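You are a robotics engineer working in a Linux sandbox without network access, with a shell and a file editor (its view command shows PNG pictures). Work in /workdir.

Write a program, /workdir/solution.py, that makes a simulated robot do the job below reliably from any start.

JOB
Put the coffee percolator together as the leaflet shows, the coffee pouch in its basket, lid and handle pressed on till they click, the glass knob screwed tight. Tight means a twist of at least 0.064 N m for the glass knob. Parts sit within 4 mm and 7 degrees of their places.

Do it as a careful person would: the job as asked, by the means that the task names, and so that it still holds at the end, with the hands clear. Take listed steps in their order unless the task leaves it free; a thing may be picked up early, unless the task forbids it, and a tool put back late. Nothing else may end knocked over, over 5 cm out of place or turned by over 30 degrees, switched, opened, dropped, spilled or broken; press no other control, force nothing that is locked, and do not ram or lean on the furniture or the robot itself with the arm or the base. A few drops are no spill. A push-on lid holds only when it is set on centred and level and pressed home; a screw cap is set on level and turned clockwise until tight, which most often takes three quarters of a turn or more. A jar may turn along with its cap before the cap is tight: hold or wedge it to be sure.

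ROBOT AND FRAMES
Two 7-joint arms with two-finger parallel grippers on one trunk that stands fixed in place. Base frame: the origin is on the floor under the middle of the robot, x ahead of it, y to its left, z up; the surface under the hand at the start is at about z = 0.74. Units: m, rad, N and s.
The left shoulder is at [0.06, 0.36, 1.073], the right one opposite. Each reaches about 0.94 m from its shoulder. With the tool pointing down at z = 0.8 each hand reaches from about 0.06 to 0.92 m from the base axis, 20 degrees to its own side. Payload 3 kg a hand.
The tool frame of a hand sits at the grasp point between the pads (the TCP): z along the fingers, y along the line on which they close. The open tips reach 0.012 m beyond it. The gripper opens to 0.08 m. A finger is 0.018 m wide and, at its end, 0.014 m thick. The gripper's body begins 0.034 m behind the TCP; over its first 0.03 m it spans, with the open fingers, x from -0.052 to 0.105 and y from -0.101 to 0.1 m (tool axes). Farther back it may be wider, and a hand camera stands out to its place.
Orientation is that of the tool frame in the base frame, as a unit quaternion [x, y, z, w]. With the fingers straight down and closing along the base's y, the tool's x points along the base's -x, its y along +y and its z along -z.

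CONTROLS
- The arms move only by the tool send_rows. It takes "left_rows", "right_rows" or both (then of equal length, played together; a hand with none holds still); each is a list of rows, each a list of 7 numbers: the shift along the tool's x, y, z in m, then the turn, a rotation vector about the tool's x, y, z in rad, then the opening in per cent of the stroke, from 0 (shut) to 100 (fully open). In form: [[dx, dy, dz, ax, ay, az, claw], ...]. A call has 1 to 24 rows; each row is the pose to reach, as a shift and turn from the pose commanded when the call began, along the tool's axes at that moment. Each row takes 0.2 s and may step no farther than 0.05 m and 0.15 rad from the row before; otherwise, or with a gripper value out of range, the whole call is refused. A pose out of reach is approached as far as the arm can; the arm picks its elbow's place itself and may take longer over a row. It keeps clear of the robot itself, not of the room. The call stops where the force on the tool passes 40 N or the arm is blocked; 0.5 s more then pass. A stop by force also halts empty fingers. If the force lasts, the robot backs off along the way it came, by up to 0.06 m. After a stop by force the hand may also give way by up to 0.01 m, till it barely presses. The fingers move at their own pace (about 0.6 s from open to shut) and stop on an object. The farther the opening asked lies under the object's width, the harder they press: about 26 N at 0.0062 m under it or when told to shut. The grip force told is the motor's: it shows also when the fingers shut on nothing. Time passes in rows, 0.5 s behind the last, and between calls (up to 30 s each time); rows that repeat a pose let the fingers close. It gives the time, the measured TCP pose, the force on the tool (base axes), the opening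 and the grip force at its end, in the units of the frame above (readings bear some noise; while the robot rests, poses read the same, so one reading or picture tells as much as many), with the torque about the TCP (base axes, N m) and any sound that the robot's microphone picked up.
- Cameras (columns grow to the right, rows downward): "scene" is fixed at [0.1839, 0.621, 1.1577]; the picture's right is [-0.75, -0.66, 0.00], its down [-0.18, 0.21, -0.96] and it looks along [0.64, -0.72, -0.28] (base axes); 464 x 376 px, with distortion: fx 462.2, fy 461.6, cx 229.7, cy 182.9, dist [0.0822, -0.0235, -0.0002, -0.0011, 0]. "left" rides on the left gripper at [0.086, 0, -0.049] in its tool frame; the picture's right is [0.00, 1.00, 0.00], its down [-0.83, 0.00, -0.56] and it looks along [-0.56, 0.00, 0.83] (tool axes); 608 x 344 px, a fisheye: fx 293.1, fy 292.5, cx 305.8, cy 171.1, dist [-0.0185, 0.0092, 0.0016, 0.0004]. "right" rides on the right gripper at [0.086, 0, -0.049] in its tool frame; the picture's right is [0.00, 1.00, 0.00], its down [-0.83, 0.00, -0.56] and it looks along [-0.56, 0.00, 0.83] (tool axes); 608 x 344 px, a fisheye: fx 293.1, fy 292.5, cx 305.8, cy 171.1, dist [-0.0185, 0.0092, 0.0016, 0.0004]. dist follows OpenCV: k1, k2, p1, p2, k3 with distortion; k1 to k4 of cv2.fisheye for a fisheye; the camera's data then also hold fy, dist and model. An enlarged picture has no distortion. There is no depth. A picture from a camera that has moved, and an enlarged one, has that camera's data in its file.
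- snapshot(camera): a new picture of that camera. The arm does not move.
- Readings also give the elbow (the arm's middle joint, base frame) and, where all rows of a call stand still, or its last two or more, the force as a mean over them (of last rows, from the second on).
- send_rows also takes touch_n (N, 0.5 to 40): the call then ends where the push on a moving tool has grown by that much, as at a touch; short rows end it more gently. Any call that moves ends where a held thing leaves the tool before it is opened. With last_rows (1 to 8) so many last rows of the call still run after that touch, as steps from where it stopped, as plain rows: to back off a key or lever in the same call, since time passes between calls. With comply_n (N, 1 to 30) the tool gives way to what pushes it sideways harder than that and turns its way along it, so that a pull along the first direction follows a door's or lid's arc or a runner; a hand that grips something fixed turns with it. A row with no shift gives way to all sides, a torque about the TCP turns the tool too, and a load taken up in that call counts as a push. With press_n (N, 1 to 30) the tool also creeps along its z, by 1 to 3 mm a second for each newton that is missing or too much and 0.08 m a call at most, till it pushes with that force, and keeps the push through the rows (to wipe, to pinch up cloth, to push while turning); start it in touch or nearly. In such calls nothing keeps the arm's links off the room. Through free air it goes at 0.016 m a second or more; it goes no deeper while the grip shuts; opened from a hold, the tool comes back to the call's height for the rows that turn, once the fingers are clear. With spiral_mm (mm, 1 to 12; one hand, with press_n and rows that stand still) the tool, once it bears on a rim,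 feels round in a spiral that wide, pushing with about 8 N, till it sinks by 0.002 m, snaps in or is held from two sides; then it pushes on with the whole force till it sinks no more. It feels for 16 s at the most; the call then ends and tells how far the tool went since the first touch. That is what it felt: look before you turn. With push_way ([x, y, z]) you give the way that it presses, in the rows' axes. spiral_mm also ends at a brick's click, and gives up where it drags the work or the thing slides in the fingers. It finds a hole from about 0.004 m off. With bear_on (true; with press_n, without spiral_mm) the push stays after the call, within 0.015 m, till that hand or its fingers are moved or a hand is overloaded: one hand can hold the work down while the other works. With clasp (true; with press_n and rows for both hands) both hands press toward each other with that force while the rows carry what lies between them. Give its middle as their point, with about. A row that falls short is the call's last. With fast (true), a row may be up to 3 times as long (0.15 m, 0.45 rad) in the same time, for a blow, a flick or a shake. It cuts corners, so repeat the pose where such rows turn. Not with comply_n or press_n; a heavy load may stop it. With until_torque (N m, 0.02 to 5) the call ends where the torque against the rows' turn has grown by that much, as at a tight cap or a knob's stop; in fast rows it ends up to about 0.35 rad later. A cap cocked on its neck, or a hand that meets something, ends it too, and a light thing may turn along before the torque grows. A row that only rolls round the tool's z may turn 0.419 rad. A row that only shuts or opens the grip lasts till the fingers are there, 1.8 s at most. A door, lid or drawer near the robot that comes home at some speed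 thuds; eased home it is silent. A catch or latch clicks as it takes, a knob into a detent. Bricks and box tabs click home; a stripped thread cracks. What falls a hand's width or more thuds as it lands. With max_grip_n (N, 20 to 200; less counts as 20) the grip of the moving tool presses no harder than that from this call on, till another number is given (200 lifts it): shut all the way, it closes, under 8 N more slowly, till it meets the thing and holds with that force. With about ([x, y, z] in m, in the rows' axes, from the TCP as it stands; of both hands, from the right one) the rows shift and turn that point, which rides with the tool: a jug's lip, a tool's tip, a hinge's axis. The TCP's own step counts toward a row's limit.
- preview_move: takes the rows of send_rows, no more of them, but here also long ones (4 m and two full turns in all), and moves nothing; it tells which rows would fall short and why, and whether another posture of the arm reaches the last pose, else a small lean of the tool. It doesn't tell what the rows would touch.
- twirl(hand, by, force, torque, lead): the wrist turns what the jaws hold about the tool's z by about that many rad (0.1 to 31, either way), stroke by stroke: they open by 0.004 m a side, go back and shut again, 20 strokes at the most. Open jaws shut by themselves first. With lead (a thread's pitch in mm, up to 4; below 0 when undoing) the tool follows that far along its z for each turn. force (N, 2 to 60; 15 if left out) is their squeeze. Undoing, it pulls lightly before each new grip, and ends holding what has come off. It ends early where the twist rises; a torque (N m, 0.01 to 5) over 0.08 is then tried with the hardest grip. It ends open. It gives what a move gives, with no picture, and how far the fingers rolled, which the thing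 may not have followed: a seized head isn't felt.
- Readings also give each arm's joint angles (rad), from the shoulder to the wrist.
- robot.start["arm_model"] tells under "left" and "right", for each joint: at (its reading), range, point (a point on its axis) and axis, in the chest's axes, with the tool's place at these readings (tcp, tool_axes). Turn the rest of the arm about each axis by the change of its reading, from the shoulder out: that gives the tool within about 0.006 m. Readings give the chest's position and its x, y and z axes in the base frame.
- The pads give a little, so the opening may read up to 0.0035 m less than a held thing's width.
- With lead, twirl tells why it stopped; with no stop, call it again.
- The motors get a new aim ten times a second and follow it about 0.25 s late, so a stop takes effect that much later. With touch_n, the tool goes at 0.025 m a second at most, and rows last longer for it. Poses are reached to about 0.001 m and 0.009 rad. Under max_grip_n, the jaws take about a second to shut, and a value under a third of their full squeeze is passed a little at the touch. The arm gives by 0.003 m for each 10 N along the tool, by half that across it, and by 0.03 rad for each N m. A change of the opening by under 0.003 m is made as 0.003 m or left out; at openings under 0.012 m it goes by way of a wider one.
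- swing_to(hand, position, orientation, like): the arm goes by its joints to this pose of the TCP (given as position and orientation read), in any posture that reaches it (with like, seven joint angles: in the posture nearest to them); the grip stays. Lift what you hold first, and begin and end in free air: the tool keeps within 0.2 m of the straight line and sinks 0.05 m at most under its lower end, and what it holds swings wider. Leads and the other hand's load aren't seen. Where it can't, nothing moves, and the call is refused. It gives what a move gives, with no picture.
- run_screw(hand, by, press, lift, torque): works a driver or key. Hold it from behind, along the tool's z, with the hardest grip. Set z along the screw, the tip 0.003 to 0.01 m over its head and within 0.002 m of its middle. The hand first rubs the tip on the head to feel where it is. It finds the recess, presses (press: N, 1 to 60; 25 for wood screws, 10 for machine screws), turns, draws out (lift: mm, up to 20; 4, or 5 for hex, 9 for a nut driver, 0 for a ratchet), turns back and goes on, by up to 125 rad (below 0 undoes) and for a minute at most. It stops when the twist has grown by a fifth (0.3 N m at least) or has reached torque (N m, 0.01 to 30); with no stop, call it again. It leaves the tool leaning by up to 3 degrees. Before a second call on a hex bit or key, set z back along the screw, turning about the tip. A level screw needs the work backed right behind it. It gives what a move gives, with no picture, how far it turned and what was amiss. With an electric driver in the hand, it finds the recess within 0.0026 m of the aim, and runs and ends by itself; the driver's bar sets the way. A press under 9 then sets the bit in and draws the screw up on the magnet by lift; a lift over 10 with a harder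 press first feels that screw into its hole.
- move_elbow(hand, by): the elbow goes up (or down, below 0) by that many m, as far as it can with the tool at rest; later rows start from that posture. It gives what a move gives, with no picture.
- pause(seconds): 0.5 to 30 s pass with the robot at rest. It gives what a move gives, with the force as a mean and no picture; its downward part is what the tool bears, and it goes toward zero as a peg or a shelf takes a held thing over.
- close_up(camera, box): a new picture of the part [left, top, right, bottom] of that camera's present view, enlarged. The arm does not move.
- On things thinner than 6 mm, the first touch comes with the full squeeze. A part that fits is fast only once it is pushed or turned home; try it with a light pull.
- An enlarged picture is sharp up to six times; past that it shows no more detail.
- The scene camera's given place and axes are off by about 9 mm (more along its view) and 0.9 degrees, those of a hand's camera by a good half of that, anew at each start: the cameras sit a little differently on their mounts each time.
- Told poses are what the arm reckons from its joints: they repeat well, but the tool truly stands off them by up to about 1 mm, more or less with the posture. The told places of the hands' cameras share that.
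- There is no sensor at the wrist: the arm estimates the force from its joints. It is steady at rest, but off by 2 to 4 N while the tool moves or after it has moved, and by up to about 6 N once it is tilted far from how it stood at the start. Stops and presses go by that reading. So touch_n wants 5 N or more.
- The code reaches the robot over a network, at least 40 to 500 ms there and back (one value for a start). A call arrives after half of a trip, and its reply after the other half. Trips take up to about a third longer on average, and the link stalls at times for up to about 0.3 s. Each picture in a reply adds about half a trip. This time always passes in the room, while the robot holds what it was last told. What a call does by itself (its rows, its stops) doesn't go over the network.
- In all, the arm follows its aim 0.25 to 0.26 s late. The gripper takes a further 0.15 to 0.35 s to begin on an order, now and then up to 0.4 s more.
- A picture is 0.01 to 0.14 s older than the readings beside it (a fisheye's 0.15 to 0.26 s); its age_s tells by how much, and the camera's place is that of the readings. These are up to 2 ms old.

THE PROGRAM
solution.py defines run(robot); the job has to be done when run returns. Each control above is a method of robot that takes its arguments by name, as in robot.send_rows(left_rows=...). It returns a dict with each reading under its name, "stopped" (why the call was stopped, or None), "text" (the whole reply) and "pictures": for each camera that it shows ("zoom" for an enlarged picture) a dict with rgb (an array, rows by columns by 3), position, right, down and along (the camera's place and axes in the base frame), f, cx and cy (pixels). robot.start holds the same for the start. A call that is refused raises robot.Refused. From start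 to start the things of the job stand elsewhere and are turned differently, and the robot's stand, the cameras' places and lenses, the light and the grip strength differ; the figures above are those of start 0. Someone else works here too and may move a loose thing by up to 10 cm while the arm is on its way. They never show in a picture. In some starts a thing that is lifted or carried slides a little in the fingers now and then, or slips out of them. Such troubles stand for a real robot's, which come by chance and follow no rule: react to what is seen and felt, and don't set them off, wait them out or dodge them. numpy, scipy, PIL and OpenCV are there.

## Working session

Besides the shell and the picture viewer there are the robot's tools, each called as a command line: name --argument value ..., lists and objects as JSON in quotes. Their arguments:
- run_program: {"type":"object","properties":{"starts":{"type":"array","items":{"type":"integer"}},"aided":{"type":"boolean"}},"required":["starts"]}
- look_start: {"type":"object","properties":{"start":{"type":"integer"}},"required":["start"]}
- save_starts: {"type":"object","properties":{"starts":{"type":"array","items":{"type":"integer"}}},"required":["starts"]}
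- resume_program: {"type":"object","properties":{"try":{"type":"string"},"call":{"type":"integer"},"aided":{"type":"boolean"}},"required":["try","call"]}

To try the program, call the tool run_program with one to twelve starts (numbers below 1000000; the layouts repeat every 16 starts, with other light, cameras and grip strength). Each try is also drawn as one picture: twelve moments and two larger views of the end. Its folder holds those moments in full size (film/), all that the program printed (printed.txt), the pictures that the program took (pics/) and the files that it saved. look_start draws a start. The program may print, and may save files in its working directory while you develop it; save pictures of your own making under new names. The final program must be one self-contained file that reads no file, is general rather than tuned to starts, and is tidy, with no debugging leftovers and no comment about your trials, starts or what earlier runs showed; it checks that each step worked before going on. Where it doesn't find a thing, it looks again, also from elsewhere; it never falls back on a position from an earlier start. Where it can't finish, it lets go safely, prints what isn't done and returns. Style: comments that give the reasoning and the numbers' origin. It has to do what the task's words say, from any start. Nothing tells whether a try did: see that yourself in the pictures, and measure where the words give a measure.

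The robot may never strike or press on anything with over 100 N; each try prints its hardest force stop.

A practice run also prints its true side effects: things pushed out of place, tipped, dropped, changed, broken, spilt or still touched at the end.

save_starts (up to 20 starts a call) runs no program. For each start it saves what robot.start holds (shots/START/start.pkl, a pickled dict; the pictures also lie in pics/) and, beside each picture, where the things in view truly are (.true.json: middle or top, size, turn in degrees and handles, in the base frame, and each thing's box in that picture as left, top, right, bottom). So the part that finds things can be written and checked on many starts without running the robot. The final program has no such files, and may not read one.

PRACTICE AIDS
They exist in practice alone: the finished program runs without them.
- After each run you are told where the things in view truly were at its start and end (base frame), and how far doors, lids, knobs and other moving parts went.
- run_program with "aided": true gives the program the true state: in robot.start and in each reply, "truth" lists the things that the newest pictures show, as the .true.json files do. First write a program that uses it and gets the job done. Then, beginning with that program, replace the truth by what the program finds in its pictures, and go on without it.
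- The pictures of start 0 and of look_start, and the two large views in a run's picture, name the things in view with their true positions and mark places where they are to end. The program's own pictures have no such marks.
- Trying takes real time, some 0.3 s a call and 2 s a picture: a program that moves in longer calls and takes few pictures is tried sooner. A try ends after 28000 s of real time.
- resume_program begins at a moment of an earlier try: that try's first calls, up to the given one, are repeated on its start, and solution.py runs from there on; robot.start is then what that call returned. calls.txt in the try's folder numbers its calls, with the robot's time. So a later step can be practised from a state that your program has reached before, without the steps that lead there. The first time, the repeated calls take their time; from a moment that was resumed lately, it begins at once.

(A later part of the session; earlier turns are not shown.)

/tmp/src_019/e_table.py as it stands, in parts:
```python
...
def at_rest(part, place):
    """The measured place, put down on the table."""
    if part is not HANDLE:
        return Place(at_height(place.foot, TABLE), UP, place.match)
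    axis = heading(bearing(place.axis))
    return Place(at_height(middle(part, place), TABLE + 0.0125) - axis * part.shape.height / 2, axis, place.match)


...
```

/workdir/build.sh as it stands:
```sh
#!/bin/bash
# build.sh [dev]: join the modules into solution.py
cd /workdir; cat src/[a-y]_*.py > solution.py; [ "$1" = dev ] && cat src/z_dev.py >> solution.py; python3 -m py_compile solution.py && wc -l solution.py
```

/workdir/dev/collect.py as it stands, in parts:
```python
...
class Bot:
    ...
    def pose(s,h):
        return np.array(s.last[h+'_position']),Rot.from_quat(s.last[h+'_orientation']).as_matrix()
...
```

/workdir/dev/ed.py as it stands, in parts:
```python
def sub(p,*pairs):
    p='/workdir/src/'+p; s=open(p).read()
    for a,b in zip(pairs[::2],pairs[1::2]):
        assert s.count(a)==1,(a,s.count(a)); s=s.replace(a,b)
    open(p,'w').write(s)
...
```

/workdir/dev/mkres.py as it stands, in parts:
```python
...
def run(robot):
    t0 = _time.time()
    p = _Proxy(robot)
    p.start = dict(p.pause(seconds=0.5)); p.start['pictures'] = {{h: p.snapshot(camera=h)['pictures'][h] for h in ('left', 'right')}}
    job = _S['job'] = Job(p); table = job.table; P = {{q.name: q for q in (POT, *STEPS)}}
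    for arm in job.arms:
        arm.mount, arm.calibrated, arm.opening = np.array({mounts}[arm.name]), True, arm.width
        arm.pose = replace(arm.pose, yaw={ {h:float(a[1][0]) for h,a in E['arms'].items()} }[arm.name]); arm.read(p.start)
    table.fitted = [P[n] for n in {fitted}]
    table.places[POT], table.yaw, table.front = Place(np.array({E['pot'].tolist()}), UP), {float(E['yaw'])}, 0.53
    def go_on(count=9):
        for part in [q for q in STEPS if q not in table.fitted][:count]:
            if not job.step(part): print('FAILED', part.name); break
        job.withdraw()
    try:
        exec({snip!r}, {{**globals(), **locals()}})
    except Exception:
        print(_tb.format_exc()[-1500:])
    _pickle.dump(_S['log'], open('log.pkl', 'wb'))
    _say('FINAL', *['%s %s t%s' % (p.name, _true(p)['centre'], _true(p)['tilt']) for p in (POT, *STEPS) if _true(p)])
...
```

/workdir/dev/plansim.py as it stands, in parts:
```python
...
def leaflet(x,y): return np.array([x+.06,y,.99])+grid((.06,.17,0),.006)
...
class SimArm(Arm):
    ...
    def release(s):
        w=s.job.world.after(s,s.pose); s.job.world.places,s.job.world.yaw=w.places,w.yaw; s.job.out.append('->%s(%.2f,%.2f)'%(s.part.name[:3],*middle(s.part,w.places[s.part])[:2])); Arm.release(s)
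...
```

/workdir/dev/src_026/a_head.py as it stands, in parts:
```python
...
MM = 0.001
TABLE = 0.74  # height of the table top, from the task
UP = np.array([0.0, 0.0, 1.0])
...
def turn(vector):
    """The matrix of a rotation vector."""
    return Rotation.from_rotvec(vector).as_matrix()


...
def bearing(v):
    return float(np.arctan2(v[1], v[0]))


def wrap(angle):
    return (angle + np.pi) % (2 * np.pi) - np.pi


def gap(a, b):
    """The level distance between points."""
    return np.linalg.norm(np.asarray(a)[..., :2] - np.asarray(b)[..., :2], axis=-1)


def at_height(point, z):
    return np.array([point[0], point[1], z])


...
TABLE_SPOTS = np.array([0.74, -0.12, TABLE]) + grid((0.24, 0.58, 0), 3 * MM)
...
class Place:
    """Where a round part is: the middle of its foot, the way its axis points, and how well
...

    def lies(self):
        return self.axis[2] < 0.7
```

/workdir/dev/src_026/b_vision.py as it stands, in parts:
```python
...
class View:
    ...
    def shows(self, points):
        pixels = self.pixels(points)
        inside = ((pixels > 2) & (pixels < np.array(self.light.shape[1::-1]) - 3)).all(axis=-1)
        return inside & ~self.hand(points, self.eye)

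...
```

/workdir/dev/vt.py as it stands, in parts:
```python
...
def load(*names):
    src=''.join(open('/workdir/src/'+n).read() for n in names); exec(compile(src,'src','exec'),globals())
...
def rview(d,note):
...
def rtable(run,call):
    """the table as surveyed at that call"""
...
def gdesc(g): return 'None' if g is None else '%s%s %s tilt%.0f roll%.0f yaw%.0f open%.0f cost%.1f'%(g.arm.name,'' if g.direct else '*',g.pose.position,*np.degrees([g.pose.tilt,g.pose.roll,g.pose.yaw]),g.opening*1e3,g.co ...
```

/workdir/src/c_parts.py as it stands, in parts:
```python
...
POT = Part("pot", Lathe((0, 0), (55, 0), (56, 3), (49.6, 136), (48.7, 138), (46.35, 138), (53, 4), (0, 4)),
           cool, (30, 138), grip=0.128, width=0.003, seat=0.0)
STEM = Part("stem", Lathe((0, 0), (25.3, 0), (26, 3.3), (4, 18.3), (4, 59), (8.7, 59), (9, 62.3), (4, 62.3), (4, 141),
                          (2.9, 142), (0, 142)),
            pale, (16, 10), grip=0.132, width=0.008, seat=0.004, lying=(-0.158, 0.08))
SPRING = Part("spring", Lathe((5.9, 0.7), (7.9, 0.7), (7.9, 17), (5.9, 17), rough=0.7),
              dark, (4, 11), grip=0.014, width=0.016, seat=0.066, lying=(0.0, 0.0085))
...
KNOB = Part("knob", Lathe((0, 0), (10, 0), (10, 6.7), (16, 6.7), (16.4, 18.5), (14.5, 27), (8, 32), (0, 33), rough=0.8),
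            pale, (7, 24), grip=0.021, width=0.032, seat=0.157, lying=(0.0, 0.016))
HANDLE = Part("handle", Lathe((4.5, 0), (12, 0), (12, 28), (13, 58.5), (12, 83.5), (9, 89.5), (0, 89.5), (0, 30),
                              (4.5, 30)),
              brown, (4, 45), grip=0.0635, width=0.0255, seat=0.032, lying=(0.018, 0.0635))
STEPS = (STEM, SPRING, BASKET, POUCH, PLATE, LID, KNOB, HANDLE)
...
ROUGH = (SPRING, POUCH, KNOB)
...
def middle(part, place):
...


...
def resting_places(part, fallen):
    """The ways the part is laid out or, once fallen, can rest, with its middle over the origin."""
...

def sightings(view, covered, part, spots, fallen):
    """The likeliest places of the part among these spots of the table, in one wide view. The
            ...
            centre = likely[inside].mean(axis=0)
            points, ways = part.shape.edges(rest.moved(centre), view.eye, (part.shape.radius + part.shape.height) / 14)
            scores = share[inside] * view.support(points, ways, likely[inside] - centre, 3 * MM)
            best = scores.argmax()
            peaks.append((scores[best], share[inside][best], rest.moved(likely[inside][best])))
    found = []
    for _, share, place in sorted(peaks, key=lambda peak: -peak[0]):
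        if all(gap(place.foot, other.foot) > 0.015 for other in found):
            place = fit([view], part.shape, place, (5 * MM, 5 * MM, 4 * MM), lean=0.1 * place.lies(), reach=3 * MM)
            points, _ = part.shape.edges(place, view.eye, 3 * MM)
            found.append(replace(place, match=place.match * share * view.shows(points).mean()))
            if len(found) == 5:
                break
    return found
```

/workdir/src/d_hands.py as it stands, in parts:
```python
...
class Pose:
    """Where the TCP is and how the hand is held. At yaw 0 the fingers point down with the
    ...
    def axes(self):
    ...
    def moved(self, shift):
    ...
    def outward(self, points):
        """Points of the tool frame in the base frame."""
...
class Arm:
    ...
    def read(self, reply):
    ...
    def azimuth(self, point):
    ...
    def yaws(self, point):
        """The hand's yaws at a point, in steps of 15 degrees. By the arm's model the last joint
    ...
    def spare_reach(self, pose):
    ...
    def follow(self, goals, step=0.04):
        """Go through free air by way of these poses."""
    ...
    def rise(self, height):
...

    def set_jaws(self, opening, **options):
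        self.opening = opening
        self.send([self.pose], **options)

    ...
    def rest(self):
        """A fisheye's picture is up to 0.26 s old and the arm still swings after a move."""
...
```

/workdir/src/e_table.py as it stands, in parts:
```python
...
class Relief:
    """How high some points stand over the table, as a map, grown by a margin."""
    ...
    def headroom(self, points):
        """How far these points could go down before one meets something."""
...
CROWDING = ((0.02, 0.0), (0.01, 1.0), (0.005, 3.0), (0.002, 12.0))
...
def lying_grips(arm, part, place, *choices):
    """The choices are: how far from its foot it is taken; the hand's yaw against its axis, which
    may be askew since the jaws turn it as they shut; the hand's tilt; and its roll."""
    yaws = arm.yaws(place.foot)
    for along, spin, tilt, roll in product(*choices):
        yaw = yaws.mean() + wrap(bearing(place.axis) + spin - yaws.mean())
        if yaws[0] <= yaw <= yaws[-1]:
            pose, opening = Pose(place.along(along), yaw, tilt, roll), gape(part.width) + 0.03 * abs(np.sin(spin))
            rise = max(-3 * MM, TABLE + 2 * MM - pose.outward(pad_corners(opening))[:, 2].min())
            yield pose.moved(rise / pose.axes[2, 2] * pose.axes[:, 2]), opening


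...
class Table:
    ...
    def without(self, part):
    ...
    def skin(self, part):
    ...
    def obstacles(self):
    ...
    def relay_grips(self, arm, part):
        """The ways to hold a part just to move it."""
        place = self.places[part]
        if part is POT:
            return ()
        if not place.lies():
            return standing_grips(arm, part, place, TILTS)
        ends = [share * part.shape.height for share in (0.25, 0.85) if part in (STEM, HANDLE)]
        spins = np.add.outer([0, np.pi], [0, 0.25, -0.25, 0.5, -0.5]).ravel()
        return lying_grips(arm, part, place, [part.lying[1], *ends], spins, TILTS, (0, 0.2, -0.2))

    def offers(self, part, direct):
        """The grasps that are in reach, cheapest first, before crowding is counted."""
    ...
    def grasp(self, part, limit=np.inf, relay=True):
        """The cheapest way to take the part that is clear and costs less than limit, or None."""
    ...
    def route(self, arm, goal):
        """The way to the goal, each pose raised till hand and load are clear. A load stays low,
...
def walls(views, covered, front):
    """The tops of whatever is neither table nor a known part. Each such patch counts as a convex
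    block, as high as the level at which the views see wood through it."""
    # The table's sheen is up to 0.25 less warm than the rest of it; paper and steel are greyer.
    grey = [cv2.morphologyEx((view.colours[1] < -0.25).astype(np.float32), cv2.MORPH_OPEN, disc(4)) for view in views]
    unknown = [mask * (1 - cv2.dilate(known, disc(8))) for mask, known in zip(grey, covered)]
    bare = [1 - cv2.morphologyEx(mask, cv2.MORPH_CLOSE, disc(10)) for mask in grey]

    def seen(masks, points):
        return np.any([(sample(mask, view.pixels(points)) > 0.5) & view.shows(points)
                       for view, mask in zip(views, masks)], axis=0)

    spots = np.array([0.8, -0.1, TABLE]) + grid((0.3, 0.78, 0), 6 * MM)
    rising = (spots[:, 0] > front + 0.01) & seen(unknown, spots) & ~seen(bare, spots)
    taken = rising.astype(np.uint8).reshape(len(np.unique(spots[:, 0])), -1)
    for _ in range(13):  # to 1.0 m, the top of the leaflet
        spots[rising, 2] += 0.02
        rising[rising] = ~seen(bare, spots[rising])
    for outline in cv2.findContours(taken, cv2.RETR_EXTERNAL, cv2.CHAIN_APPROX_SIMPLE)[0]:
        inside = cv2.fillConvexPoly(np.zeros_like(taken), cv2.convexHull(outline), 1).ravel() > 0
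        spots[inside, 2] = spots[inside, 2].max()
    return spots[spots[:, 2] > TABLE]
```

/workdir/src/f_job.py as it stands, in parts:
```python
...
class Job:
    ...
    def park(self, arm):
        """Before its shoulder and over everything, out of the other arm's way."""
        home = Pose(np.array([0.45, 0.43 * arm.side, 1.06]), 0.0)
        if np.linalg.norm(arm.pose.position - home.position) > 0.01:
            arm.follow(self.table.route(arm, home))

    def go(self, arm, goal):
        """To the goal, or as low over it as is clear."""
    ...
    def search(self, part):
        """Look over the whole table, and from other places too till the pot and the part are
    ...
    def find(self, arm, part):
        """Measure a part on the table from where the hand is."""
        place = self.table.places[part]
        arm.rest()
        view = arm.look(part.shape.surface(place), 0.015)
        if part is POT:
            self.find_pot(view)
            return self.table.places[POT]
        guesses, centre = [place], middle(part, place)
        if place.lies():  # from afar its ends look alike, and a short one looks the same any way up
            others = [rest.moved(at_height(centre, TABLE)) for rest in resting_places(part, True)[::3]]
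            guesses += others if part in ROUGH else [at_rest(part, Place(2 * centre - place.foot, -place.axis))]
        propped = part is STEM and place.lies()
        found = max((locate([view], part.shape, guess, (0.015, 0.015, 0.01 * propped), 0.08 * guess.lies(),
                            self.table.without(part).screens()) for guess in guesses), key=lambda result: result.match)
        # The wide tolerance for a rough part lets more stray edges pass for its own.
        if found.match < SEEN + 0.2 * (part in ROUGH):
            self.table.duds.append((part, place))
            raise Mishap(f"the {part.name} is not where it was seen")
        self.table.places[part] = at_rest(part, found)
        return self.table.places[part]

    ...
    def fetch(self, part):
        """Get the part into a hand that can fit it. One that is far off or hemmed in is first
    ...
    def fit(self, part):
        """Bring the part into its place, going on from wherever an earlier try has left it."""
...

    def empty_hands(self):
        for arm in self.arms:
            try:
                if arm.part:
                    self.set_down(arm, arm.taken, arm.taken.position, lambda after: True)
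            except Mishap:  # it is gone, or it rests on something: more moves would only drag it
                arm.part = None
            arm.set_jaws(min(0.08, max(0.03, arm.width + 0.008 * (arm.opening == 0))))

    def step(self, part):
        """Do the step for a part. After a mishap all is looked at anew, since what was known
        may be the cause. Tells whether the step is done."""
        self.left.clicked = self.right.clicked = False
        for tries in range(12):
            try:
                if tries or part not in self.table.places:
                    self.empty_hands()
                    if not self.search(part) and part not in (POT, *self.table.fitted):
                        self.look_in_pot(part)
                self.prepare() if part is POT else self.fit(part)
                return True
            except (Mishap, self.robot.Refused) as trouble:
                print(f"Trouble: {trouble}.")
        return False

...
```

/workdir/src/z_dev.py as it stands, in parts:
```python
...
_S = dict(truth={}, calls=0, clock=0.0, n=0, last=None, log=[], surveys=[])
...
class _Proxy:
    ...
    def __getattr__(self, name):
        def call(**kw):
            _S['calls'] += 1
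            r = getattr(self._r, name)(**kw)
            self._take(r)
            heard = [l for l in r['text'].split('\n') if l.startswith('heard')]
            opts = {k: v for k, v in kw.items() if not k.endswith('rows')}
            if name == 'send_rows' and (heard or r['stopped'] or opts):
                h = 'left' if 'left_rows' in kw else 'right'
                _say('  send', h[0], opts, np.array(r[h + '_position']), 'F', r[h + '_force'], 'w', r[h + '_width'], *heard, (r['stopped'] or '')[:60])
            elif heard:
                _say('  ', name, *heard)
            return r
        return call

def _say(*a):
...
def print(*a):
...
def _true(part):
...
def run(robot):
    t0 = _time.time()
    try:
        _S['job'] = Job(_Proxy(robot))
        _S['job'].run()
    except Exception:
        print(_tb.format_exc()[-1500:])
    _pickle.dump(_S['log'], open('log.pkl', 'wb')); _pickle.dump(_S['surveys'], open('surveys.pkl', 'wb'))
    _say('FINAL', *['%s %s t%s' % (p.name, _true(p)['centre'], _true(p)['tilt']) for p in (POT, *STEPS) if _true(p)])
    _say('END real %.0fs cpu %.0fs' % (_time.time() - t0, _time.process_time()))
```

View /tmp/a.png

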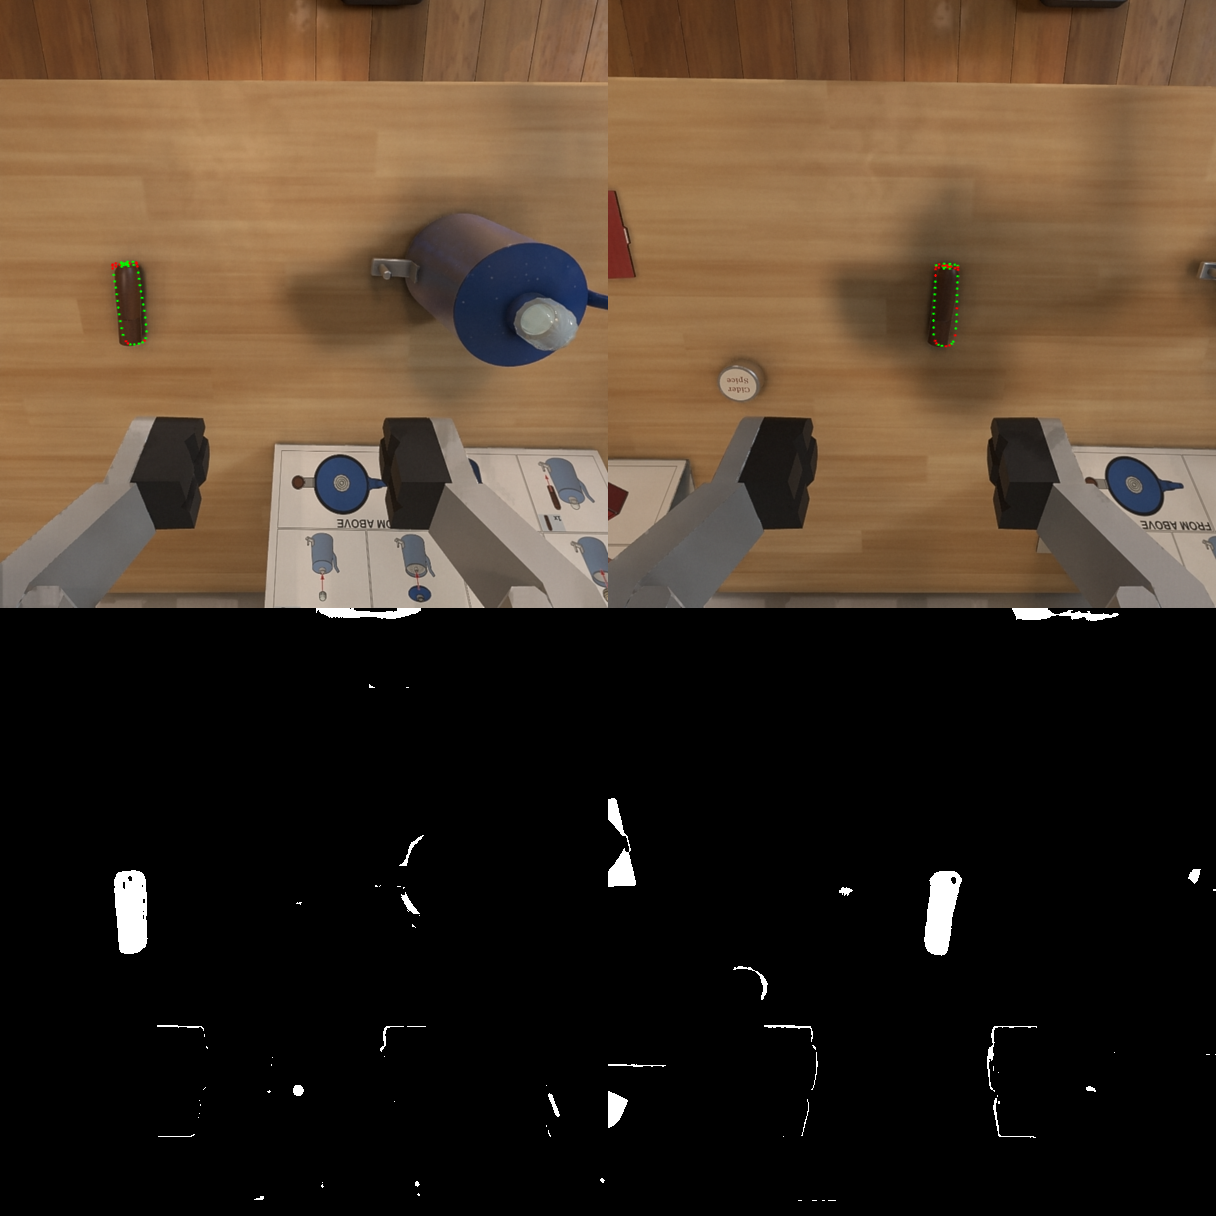

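```bash
cd /workdir && cat dev/ed.py && cp -r src dev/src_030 && cat > /tmp/t5.py <<'E'
exec(open('/workdir/dev/vt.py').read())
# handle sightings over run 030: match and bearing error per view
out=[]
for d in sorted(glob.glob('runs/030_*')):
    S=pickle.load(open(d+'/surveys.pkl','rb'))[1]; t=[t for n,t in S['truth'].items() if n.endswith('handle')][0]; row=[]
    for n in S['views']:
        v=rview(d,n); c=np.array(t['centre'])
        if not v.shows(c[None])[0]: continue
        spots=TABLE_SPOTS[gap(TABLE_SPOTS,c)<.1]
        F=sightings(v,np.zeros(v.light.shape[:2],np.float32),HANDLE,spots,False)
        if F:
            q=max(F,key=lambda q:q.match); row.append('%.2f/%4.0f/%2.0f'%(q.match,np.degrees(wrap(bearing(q.axis)-np.radians(t['yaw'])-np.pi)),gap(middle(HANDLE,q),c)*1e3))
    print(d[-2:],t['yaw'],*row)
E
python3 /tmp/t5.py
```

```text
def sub(p,*pairs):
    p='/workdir/src/'+p; s=open(p).read()
    for a,b in zip(pairs[::2],pairs[1::2]):
        assert s.count(a)==1,(a,s.count(a)); s=s.replace(a,b)
    open(p,'w').write(s)
def between(p,a,b,new):
    p='/workdir/src/'+p; s=open(p).read(); i=s.index(a); j=s.index(b,i) if b else len(s)
    open(p,'w').write(s[:i]+new+s[j:])
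32 90.0 0.69/   0/ 0 0.79/  -2/ 2 0.85/  -2/ 1 0.34/   0/ 2
33 80.0 0.76/  -0/ 1 0.97/  -0/ 1 0.78/  -0/ 1
34 -23.0 0.53/-175/ 2 0.97/   1/ 3
35 -19.0 0.69/  -1/ 3 0.55/-178/ 3
36 -5.0 0.58/ 177/ 3
37 -49.0 0.65/  -0/ 2 0.92/  -0/ 2 0.59/   0/ 1
39 -53.0 0.38/-177/ 9 0.52/   5/ 4 0.33/ 176/16 0.37/  -6/12 0.87/   0/ 5 0.52/-178/ 4
40 -33.0 0.43/   3/ 3 0.76/   1/ 1
41 131.0 0.62/  -0/ 2 0.70/  -1/ 1 0.71/  -1/ 2
43 -102.0 0.80/   1/ 0 0.50/  -4/ 2
45 -6.0 0.51/-174/ 2 0.38/-175/ 5
47 -143.0 0.47/  -2/ 3 0.72/   2/ 4 0.57/   1/ 2
```

```bash
cd /workdir && python3 - <<'E'
exec(open('dev/ed.py').read())
sub('c_parts.py',"""            place = fit([view], part.shape, place, (5 * MM, 5 * MM, 4 * MM), lean=0.1 * place.lies(), reach=3 * MM)
""","""            lean = 0.15 * place.lies()
            place = fit([view], part.shape, place, (5 * MM, 5 * MM, 4 * MM), lean, reach=3 * MM + lean * part.shape.height / 2)
""")
E
python3 /tmp/t5.py
```

```text
32 90.0 0.73/   1/ 0 0.79/  -2/ 2 0.85/   0/ 1 0.34/   0/ 2
33 80.0 0.79/  -0/ 1 0.97/  -0/ 1 0.78/  -0/ 1
34 -23.0 0.92/   1/ 2 0.99/   0/ 3
35 -19.0 0.67/  -1/ 3 0.58/  -1/ 2
36 -5.0 0.61/-174/ 1
37 -49.0 0.65/  -0/ 2 0.90/  -0/ 2 0.59/   0/ 1
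39 -53.0 0.45/  -5/10 0.70/-179/ 5 0.37/   9/ 7 0.38/-179/ 9 0.87/   0/ 5 0.63/ 179/ 5
40 -33.0 0.64/  -0/ 2 0.73/   0/ 1
41 131.0 0.62/  -0/ 2 0.70/  -1/ 1 0.71/   0/ 2
43 -102.0 0.82/   1/ 0 0.49/  -4/ 2
45 -6.0 0.70/  -1/ 0 0.53/ 175/ 5
47 -143.0 0.47/  -2/ 3 0.70/   2/ 4 0.60/-179/ 2
```

```bash
cd /workdir && python3 - <<'E'
exec(open('dev/ed.py').read())
sub('a_head.py','''    def lies(self):''','''    def turned(self, spin, about):
        return replace(self, foot=about + turn(spin * UP) @ (self.foot - about), axis=turn(spin * UP) @ self.axis)

    def lies(self):''')
sub('f_job.py','''        guesses, centre = [place], middle(part, place)
        if place.lies():  # from afar its ends look alike, and a short one looks the same any way up
            others = [rest.moved(at_height(centre, TABLE)) for rest in resting_places(part, True)[::3]]
            guesses += others if part in ROUGH else [at_rest(part, Place(2 * centre - place.foot, -place.axis))]
''','''        guesses, centre = [place], middle(part, place)
        if place.lies() and part in ROUGH:  # from afar a short part looks the same any way up
            guesses += [rest.moved(at_height(centre, TABLE)) for rest in resting_places(part, True)[::3]]
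        elif place.lies():                  # and a long one has ends that look alike, and a rough bearing
            guesses = [place.turned(end + spin, centre) for end, spin in product((0, np.pi), (0, 0.12, -0.12))]
''',
'''        """Before its shoulder and over everything, out of the other arm's way."""
        home = Pose(np.array([0.45, 0.43 * arm.side, 1.06]), 0.0)
        if np.linalg.norm(arm.pose.position - home.position) > 0.01:
            arm.follow(self.table.route(arm, home))
''','''        """Before its shoulder and over everything, out of the other arm's way."""
        home = Pose(np.array([0.45, 0.43 * arm.side, 1.06]), 0.0)
        if np.linalg.norm(arm.pose.position - home.position) > 0.01:
            arm.follow(self.table.route(arm, home))
            arm.unwind()
''',
'''            try:
                if tries or part not in self.table.places:
                    self.empty_hands()
                    if not''','''            try:
                self.clear_off()
                if tries or part not in self.table.places:
                    if not''',
'''    def empty_hands(self):
        for arm in self.arms:
''','''    def clear_off(self):
        """Empty the hands and park them."""
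        for arm in self.arms:
''',
'''            arm.set_jaws(min(0.08, max(0.03, arm.width + 0.008 * (arm.opening == 0))))
''','''            arm.set_jaws(min(0.08, max(0.03, arm.width + 0.008 * (arm.opening == 0))))
        for arm in self.arms:
            self.park(arm)
''',
'''                self.empty_hands()
                for arm in self.arms:
                    self.park(arm)
                return
''','''                return self.clear_off()
''')
sub('d_hands.py','''    def set_jaws(self''','''    def unwind(self):
        """Back to the posture of the start, with the elbow up. The arm picks its elbow's place
        itself, and over many moves that drifts till a joint is at its end."""
        self.read(self.robot.swing_to(hand=self.name, position=self.pose.position.tolist(),
                                      orientation=Rotation.from_matrix(self.pose.axes).as_quat().tolist(),
                                      like=list(self.robot.start[self.name + "_joint angles"])))

    def set_jaws(self''')
sub('e_table.py','''        if yaws[0] <= yaw <= yaws[-1]:
''','''        # Askew, the pads meet it by their edges, up to 17 mm from the TCP. If one of them passes
        # its end, the other one flicks it away.
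        if yaws[0] <= yaw <= yaws[-1] and min(along, part.shape.height - along) > 0.008 + 0.032 * abs(np.sin(spin)):
''',
'''for share in (0.25, 0.85) if''','''for share in (0.27, 0.85) if''',
'''        spots[inside, 2] = spots[inside, 2].max()
''','''        spots[inside, 2] = spots[inside, 2].max()
        if spots[inside, 0].min() > 0.8:
            # The leaflets at the back lean back by 30 degrees; this counts on 26.
            depth = 6 * MM * np.cumsum(inside.reshape(taken.shape), axis=0).ravel()
            spots[inside, 2] = np.minimum(spots[inside, 2], TABLE + 0.02 + 2 * depth[inside])
''')
sub('z_dev.py',"""            elif heard:""","""            elif name == 'swing_to':
                _say('  swing', kw['hand'], _S.get('joints', {}).get(kw['hand']), r['stopped'] or '')
            elif heard:""",
"""            return r
        return call""","""            _S['joints'] = {h: r.get(h + '_joint angles') for h in ('left', 'right')}
            return r
        return call""")
E
cat > /tmp/t1.py <<'E'
exec(open('/workdir/dev/vt.py').read())
for call in (125,422):
  tb=rtable('030_start32',call)
  tb.places={p:tb.places[p] for p in (POT,HANDLE)}; tb.fitted=list(STEPS[:-1]); tb.yaw=np.radians(-102)
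  pts=tb.without(HANDLE).obstacles(); rel=[(Relief(pts,m),e) for m,e in CROWDING]
  pl=tb.places[HANDLE]; n=0
  for o in tb.offers(HANDLE,False):
    sk=o.arm.skin(o.pose,o.opening); ex=next((e for r,e in rel if r.headroom(sk)>0),None)
    if ex is not None:
        z=o.pose.axes[:,2]; c=o.pose.position+z*(0.7535-o.pose.position[2])/z[2]
        print(gdesc(o),'+',ex,'along %.0f'%((c-pl.foot)@pl.axis*1e3),'spare %.0f'%(o.arm.spare_reach(o.pose)*1e3)); n+=1
  print(n, gdesc(tb.grasp(HANDLE)))
  H=Relief(tb.walls,0).heights; cv2.imwrite('/tmp/a%d.png'%call,cv2.resize((H*900).astype(np.uint8).T,None,fx=2,fy=2))
cv2.imwrite('/tmp/a.png',np.vstack([cv2.imread('/tmp/a125.png'),cv2.imread('/tmp/a422.png')]))
E
python3 /tmp/t1.py
```

```text
right* [ 0.8515 -0.085   0.7638] tilt18 roll-11 yaw76 open49 cost11.9 + 1.0 along 64 spare 17
right* [ 0.8509 -0.0869  0.7643] tilt26 roll-11 yaw76 open49 cost12.2 + 1.0 along 64 spare 25
right* [ 0.8484 -0.0882  0.7652] tilt34 roll-11 yaw62 open56 cost12.3 + 3.0 along 64 spare 43
right* [ 0.8525 -0.0997  0.7635] tilt26 roll-11 yaw90 open42 cost12.5 + 3.0 along 76 spare 13
right* [ 0.8503 -0.0891  0.7645] tilt34 roll-11 yaw76 open49 cost12.6 + 1.0 along 64 spare 30
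right* [ 0.8524 -0.1019  0.7638] tilt34 roll-11 yaw90 open42 cost13.2 + 3.0 along 76 spare 14
6 right* [ 0.8515 -0.085   0.7638] tilt18 roll-11 yaw76 open49 cost12.9
0 None
```

View /tmp/a.png

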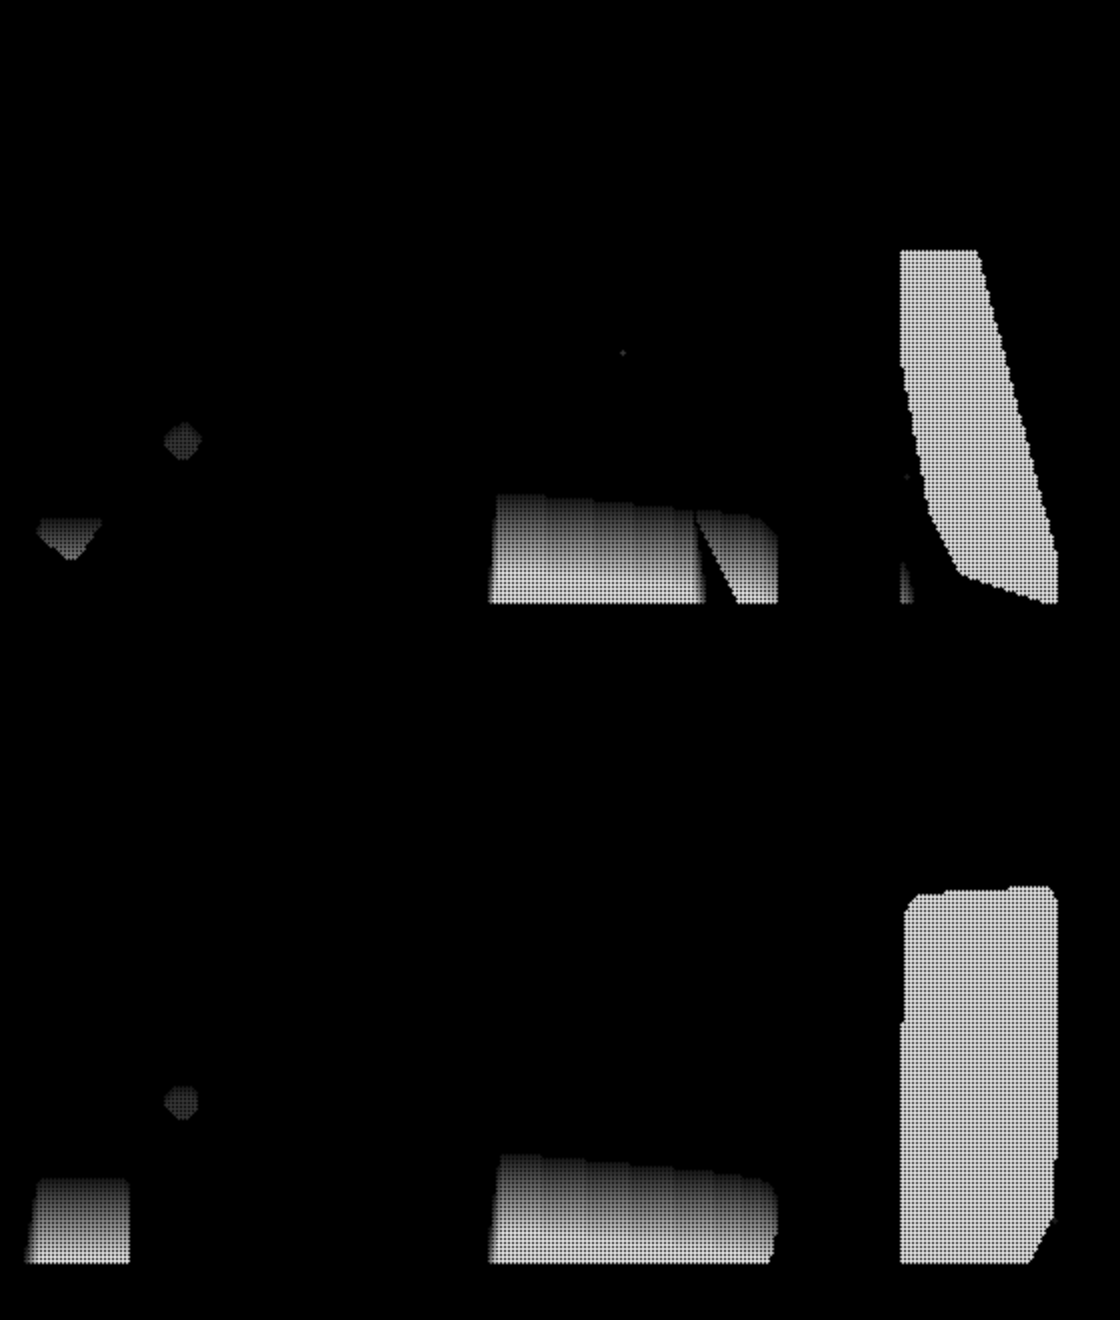

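```bash
cd /workdir && python3 - <<'E'
exec(open('dev/ed.py').read())
sub('e_table.py','''        if spots[inside, 0].min() > 0.8:
            # The leaflets at the back lean back by 30 degrees; this counts on 26.
''','''        if spots[inside, 0].min() > 0.8 and spots[inside, 2].max() > 0.95:
            # What stands so tall at the back is a leaflet. It leans back by 30 degrees; 26 are counted on.
''')
E
cat > /tmp/s4.py <<'E'
def lay(part,spin,where):
    job.search(part)
    arm=job.fetch(part)
    yaw=arm.yaws(where).mean()+spin
    model=Pose(at_height(where,1.0),yaw,-1.0 if part is not STEM else -.75)
    low=min(model.outward(arm.load)[:,2].min(), arm.skin(model,arm.span)[:,2].min()-.003)
    pose=model.moved((TABLE+.002-low)*UP)
    job.go(arm,pose); arm.follow([pose],.005); arm.release(); arm.rise(.06); p.pause(seconds=2); p.snapshot(camera='scene'); p.snapshot(camera=arm.name)
    print('LAID',part.name,_true(part))
lay(STEM,0.3,np.array([.68,.22,0])); go_on(1)
lay(SPRING,1.0,np.array([.68,.22,0])); go_on(1)
go_on(4)
lay(KNOB,-.5,np.array([.68,-.3,0])); go_on(2)
E
grep -n "FIT stem" runs/030_start34/dev.txt runs/030_start36/dev.txt; grep -m2 survey runs/030_start34/dev.txt | cut -c1-300; sed -i 's/^E=\[e for e in pickle.load(open(d+.\/log.pkl.,.rb.)) if e\[.call.\]<=call and e\[.pot.\] is not None\]\[-1\]/E=([e for e in pickle.load(open(d+"\/log.pkl","rb")) if e["call"]<=call and e["pot"] is not None] or pickle.load(open(d+"\/log.pkl","rb"))[:1])[-1]/' dev/mkres.py; grep -n "^E=" dev/mkres.py
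```

```text
runs/030_start34/dev.txt:15:[90 196s] === FIT stem
runs/030_start36/dev.txt:15:[88 205s] === FIT stem
[17 35s] survey 4 front 0.521 yaw -10 pot 0.87 (0.694,-0.073) lid 1.38 (0.801,-0.250) bas 1.02 (0.690,0.231) ste 1.13 (0.762,0.082) pou 0.83 (0.601,0.061) pla 1.27 (0.796,-0.455) kno 1.23 (0.701,-0.259) han 1.10 (0.604,-0.390) spr 1.05 (0.840,-0.004)
[90 196s] survey 4 front 0.532 yaw -8 pot 1.03 (0.660,-0.089) lid 1.47 (0.813,-0.251) bas 1.07 (0.691,0.241) ste 1.09 (0.768,0.092) pou 0.70 (0.606,0.068) pla 1.31 (0.808,-0.449) kno 1.27 (0.713,-0.264) han 1.23 (0.617,-0.390) spr 1.11 (0.847,-0.008)
12:E=([e for e in pickle.load(open(d+"/log.pkl","rb")) if e["call"]<=call and e["pot"] is not None] or pickle.load(open(d+"/log.pkl","rb"))[:1])[-1]
```

```bash
cd /workdir && python3 - <<'E'
import re
s=open('dev/mkres.py').read()
i=s.index("        arm.pose = replace(arm.pose, yaw="); j=s.index("\n",i)
s=s[:i]+"        arm.pose = replace(arm.pose, yaw=arm.yaws(arm.pose.position).mean()); arm.read(p.start)"+s[j:]
s=s.replace("_pickle.dump(_S['log'], open('log.pkl', 'wb'))","_pickle.dump(_S['log'], open('log.pkl', 'wb')); _pickle.dump(_S['surveys'], open('surveys.pkl', 'wb'))")
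s=s.replace("print(_tb.format_exc()[-1500:])","print(*[l[:200] for l in _tb.format_exc().split(chr(10))[-12:]], sep=chr(10))")
open('dev/mkres.py','w').write(s)
E
python3 dev/mkres.py 030_start34 90 /tmp/s4.py
```

```text
1832 solution.py
dict_keys(['right', 'left']) []
```

resume_program --try "030_start34" --call 90 --aided true

```text
start 34: the program crashed; ended at 521 s after 147 calls; force stops 0; side effects: perc spring is still touched; picture: runs/033_start34/film.png
truly, at the start (base frame, m): percolator pot middle [0.695, -0.063, 0.809], turned -7.0 degrees; pump stem middle [0.767, 0.091, 0.811], turned -100.0 degrees; basket spring middle [0.845, -0.007, 0.749], turned -70.0 degrees; coffee basket middle [0.691, 0.241, 0.76], turned -136.0 degrees; coffee pouch middle [0.606, 0.067, 0.753], turned -77.0 degrees; spreader plate middle [0.807, -0.446, 0.748], turned 122.0 degrees; percolator lid middle [0.812, -0.249, 0.756], turned 86.0 degrees; glass knob middle [0.712, -0.261, 0.756], turned 53.0 degrees; wooden handle middle [0.616, -0.388, 0.753], turned -23.0 degrees
truly, at the end (base frame, m): percolator pot middle [0.657, -0.088, 0.809], turned -8.0 degrees; pump stem middle [0.66, -0.088, 0.815], turned -44.0 degrees; basket spring middle [0.636, 0.23, 0.804], turned -58.0 degrees; coffee basket middle [0.691, 0.241, 0.76], turned -136.0 degrees; coffee pouch middle [0.606, 0.067, 0.753], turned -77.0 degrees; spreader plate middle [0.807, -0.446, 0.748], turned 122.0 degrees; percolator lid middle [0.812, -0.249, 0.756], turned 86.0 degrees; glass knob middle [0.712, -0.261, 0.756], turned 53.0 degrees; wooden handle middle [0.616, -0.388, 0.753], turned -23.0 degrees
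LAID stem {'name': 'pump stem', 'centre': [0.606, 0.282, 0.811], 'size': [0.052, 0.052, 0.142], 'yaw': -120.0, 'tilt': 0, 'foot_top_z': [0.74, 0.882]}
Traceback (most recent call last):
  File "solution.py", line 1850, in run
    exec("def lay(part,spin,where):\n    job.search(part)\n    arm=job.fetch(part)\n    yaw=arm.yaws(where).mean()+spin\n    model=Pose(at_height(where,1.0),yaw,-1.0 if part is not STEM else -.75)\n    low=min(model.outward(arm.load)[:,2].min(), arm.skin(model,arm.span)[:,2].min()-.003)\n    pose=model.moved((TABLE+.002-low)*UP)\n    job.go(arm,pose); arm.follow([pose],.005); arm.release(); arm.rise(.06); p.pause(seconds=2); p.snapshot(camera='scene'); p.snapshot(camera=arm.name)\n    print('LAID',part.name,_true(part))\nlay(STEM,0.3,np.array([.68,.22,0])); go_on(1)\nlay(SPRING,1.0,np.array([.68,.22,0])); go_on(1)\ngo_on(4)\nlay(KNOB,-.5,np.array([.68,-.3,0])); go_on(2)\n", {**globals(), **locals()})
    ~~~~^^^^^^^^^^^^^^^^^^^^^^^^^^^^^^^^^^^^^^^^^^^^^^^^^^^^^^^^^^^^^^^^^^^^^^^^^^^^^^^^^^^^^^^^^^^^^^^^^^^^^^^^^^^^^^^^^^^^^^^^^^^^^^^^^^^^^^^^^^^^^^^^^^^^^^^^^^^^^^^^^^^^^^^^^^^^^^^^^^^^^^^^^^^^^^^^^^^^^^^^^^^^^^^^^^^^^^^^^^^^^^^^^^^^^^^^^^^^^^^^^^^^^^^^^^^^^^^^^^^^^^^^^^^^^^^^^^^^^^^^^^^^^^^^^^^^^^^^^^^^^^^^^^^^^^^^^^^^^^^^^^^^^^^^^^^^^^^^^^^^^^^^^^^^^^^^^^^^^^^^^^^^^^^^^^^^^^^^^^^^^^^^^^^^^^^^^^^^^^^^^^^^^^^^^^^^^^^^^^^^^^^^^^^^^^^^^^^^^^^^^^^^^^^^^^^^^^^^^^^^^^^^^^^^^^^^^^^^^^^^^^^^^^^^^^^^^^^^^^^^^^^^^^^^^^^^^^^^^^^^^^^^^^^^^^^^^^^^^^^^^^^^^^^^^^^^^^^^^^^^^^^^^^^^^^^^^^^^^^^^^^^^^^^^^^^^^^^^^^^^^^^^^^^^^^^^^^^^^^^^^^^^^^^^^^^^^^^^^^^^^^^^^^^^^^^^^^^^^^^^^^^^^^^^^^^^^^^^^^^^^^^^^^^^^^^^^^^^^^^^^
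  File "<string>", line 11, in <module>
  File "<string>", line 8, in lay
  File "solution.py", line 725, in follow
    raise Mishap(f"the {self.name} arm fell short")
<run_path>.Mishap: the left arm fell short

During handling of the above exception, another exception occurred:

Traceback (most recent call last):
  File "solution.py", line 1852, in run
    print(*[l[:200] for l in _tb.format_exc().split(chr(10))[-12:]], sep=chr(10))
    ~~~~~^^^^^^^^^^^^^^^^^^^^^^^^^^^^^^^^^^^^^^^^^^^^^^^^^^^^^^^^^^^^^^^^^^^^^^^^
TypeError: print() got an unexpected keyword argument 'sep'
```

```bash
cd /workdir && sed -i 's/print(\*\[l\[:200\] for l in _tb.format_exc().split(chr(10))\[-12:\]\], sep=chr(10))/print(chr(10).join(l[:200] for l in _tb.format_exc().split(chr(10))[-12:]))/' dev/mkres.py && cat > /tmp/lay.py <<'E'
def lay(part,spin,where,tilt=-1.0):
    job.search(part)
    arm=job.fetch(part)
    yaw=arm.azimuth(where)-arm.side*(np.pi-spin)
    model=Pose(at_height(where,1.0),yaw,tilt)
    low=min(model.outward(arm.load)[:,2].min(), arm.skin(model,arm.span)[:,2].min()-.003)
    pose=model.moved((TABLE+.002-low)*UP)
    job.go(arm,pose); arm.follow([pose],.005); arm.release(); arm.rise(.06); p.pause(seconds=2); p.snapshot(camera='scene'); p.snapshot(camera=arm.name)
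    print('LAID',part.name,_true(part))
E
cat /tmp/lay.py > /tmp/s4.py; cat >> /tmp/s4.py <<'E'
lay(STEM,0.3,np.array([.66,.14,0]),-1.3); go_on(1)
lay(SPRING,0.8,np.array([.72,.12,0])); go_on(1)
go_on(4)
lay(KNOB,.5,np.array([.74,-.3,0]),-1.3); go_on(2)
E
python3 dev/mkres.py 030_start34 90 /tmp/s4.py
```

```text
1832 solution.py
dict_keys(['right', 'left']) []
```

resume_program --try "030_start34" --call 90 --aided true

```text
start 34: the program ran to its end; ended at 1883 s after 632 calls; force stops 0; side effects: perc spring is still touched; picture: runs/034_start34/film.png
truly, at the start (base frame, m): percolator pot middle [0.695, -0.063, 0.809], turned -7.0 degrees; pump stem middle [0.767, 0.091, 0.811], turned -100.0 degrees; basket spring middle [0.845, -0.007, 0.749], turned -70.0 degrees; coffee basket middle [0.691, 0.241, 0.76], turned -136.0 degrees; coffee pouch middle [0.606, 0.067, 0.753], turned -77.0 degrees; spreader plate middle [0.807, -0.446, 0.748], turned 122.0 degrees; percolator lid middle [0.812, -0.249, 0.756], turned 86.0 degrees; glass knob middle [0.712, -0.261, 0.756], turned 53.0 degrees; wooden handle middle [0.616, -0.388, 0.753], turned -23.0 degrees
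truly, at the end (base frame, m): percolator pot middle [0.657, -0.088, 0.809], turned -8.0 degrees; pump stem middle [0.659, -0.087, 0.815], turned 20.0 degrees; basket spring middle [0.735, 0.106, 0.748], turned 156.0 degrees; coffee basket middle [0.691, 0.241, 0.76], turned -136.0 degrees; coffee pouch middle [0.606, 0.067, 0.753], turned -77.0 degrees; spreader plate middle [0.807, -0.446, 0.748], turned 122.0 degrees; percolator lid middle [0.812, -0.249, 0.756], turned 86.0 degrees; glass knob middle [0.712, -0.261, 0.756], turned 53.0 degrees; wooden handle middle [0.616, -0.388, 0.753], turned -23.0 degrees; leaflet middle [1.042, -0.072, 0.873], turned -103.0 degrees
truly, parts that move: red gift box left inner wall turns from 90 (shut) to 0 (open) degrees: -0 at the start, -0 to -0 on the way, -0 at the end; red gift box left wall top turns from 90 (shut) to 0 (open) degrees: -0 at the start, -0 to -0 on the way, -0 at the end; red gift box left back ear turns from 90 (shut) to 0 (open) degrees: 0 at the start, 0 to 0 on the way, 0 at the end; red gift box left outer wall turns from 90 (shut) to 0 (open) degrees: -0 at the start, -0 to -0 on the way, -0 at the end; red gift box left lid wing turns from 90 (shut) to 0 (open) degrees: 0 at the start, 0 to 0 on the way, 0 at the end; red gift box lid turns from 90 (shut) to 0 (open) degrees: -0 at the start, -0 to -0 on the way, -0 at the end; red gift box left front ear turns from 90 (shut) to 0 (open) degrees: -0 at the start, -0 to -0 on the way, -0 at the end
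LAID stem {'name': 'pump stem', 'centre': [0.701, 0.136, 0.755], 'size': [0.052, 0.052, 0.142], 'yaw': 86.0, 'tilt': 99, 'foot_top_z': [0.714, 0.795]}
Trouble: no hand gets at the stem.
Trouble: the stem is not where it was seen.
Trouble: the stem is not where it was seen.
Trouble: the stem is not in the fingers.
LAID spring {'name': 'basket spring', 'centre': [0.708, 0.132, 0.747], 'size': [0.016, 0.016, 0.018], 'yaw': -90.0, 'tilt': 90, 'foot_top_z': [0.737, 0.758]}
Trouble: the left arm fell short.
  File "solution.py", line 1354, in set_down
    berth = next(filter(None, (table.berth(arm, model, wish, test) for test in tests)), None)
  File "solution.py", line 1354, in <genexpr>
    berth = next(filter(None, (table.berth(arm, model, wish, test) for test in tests)), None)
                               ~~~~~~~~~~~^^^^^^^^^^^^^^^^^^^^^^^^
  File "solution.py", line 1070, in berth
    if relief.headroom(load) < -3 * MM or load[load[:, 2] < TABLE + 0.03, 0].min() < self.front + 0.015:
                                          ~~~~~~~~~~~~~~~~~~~~~~~~~~~~~~~~~~~~~~^^
    return umr_minimum(a, axis, None, out, keepdims, initial, where)
ValueError: zero-size array to reduction operation minimum which has no identity
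```

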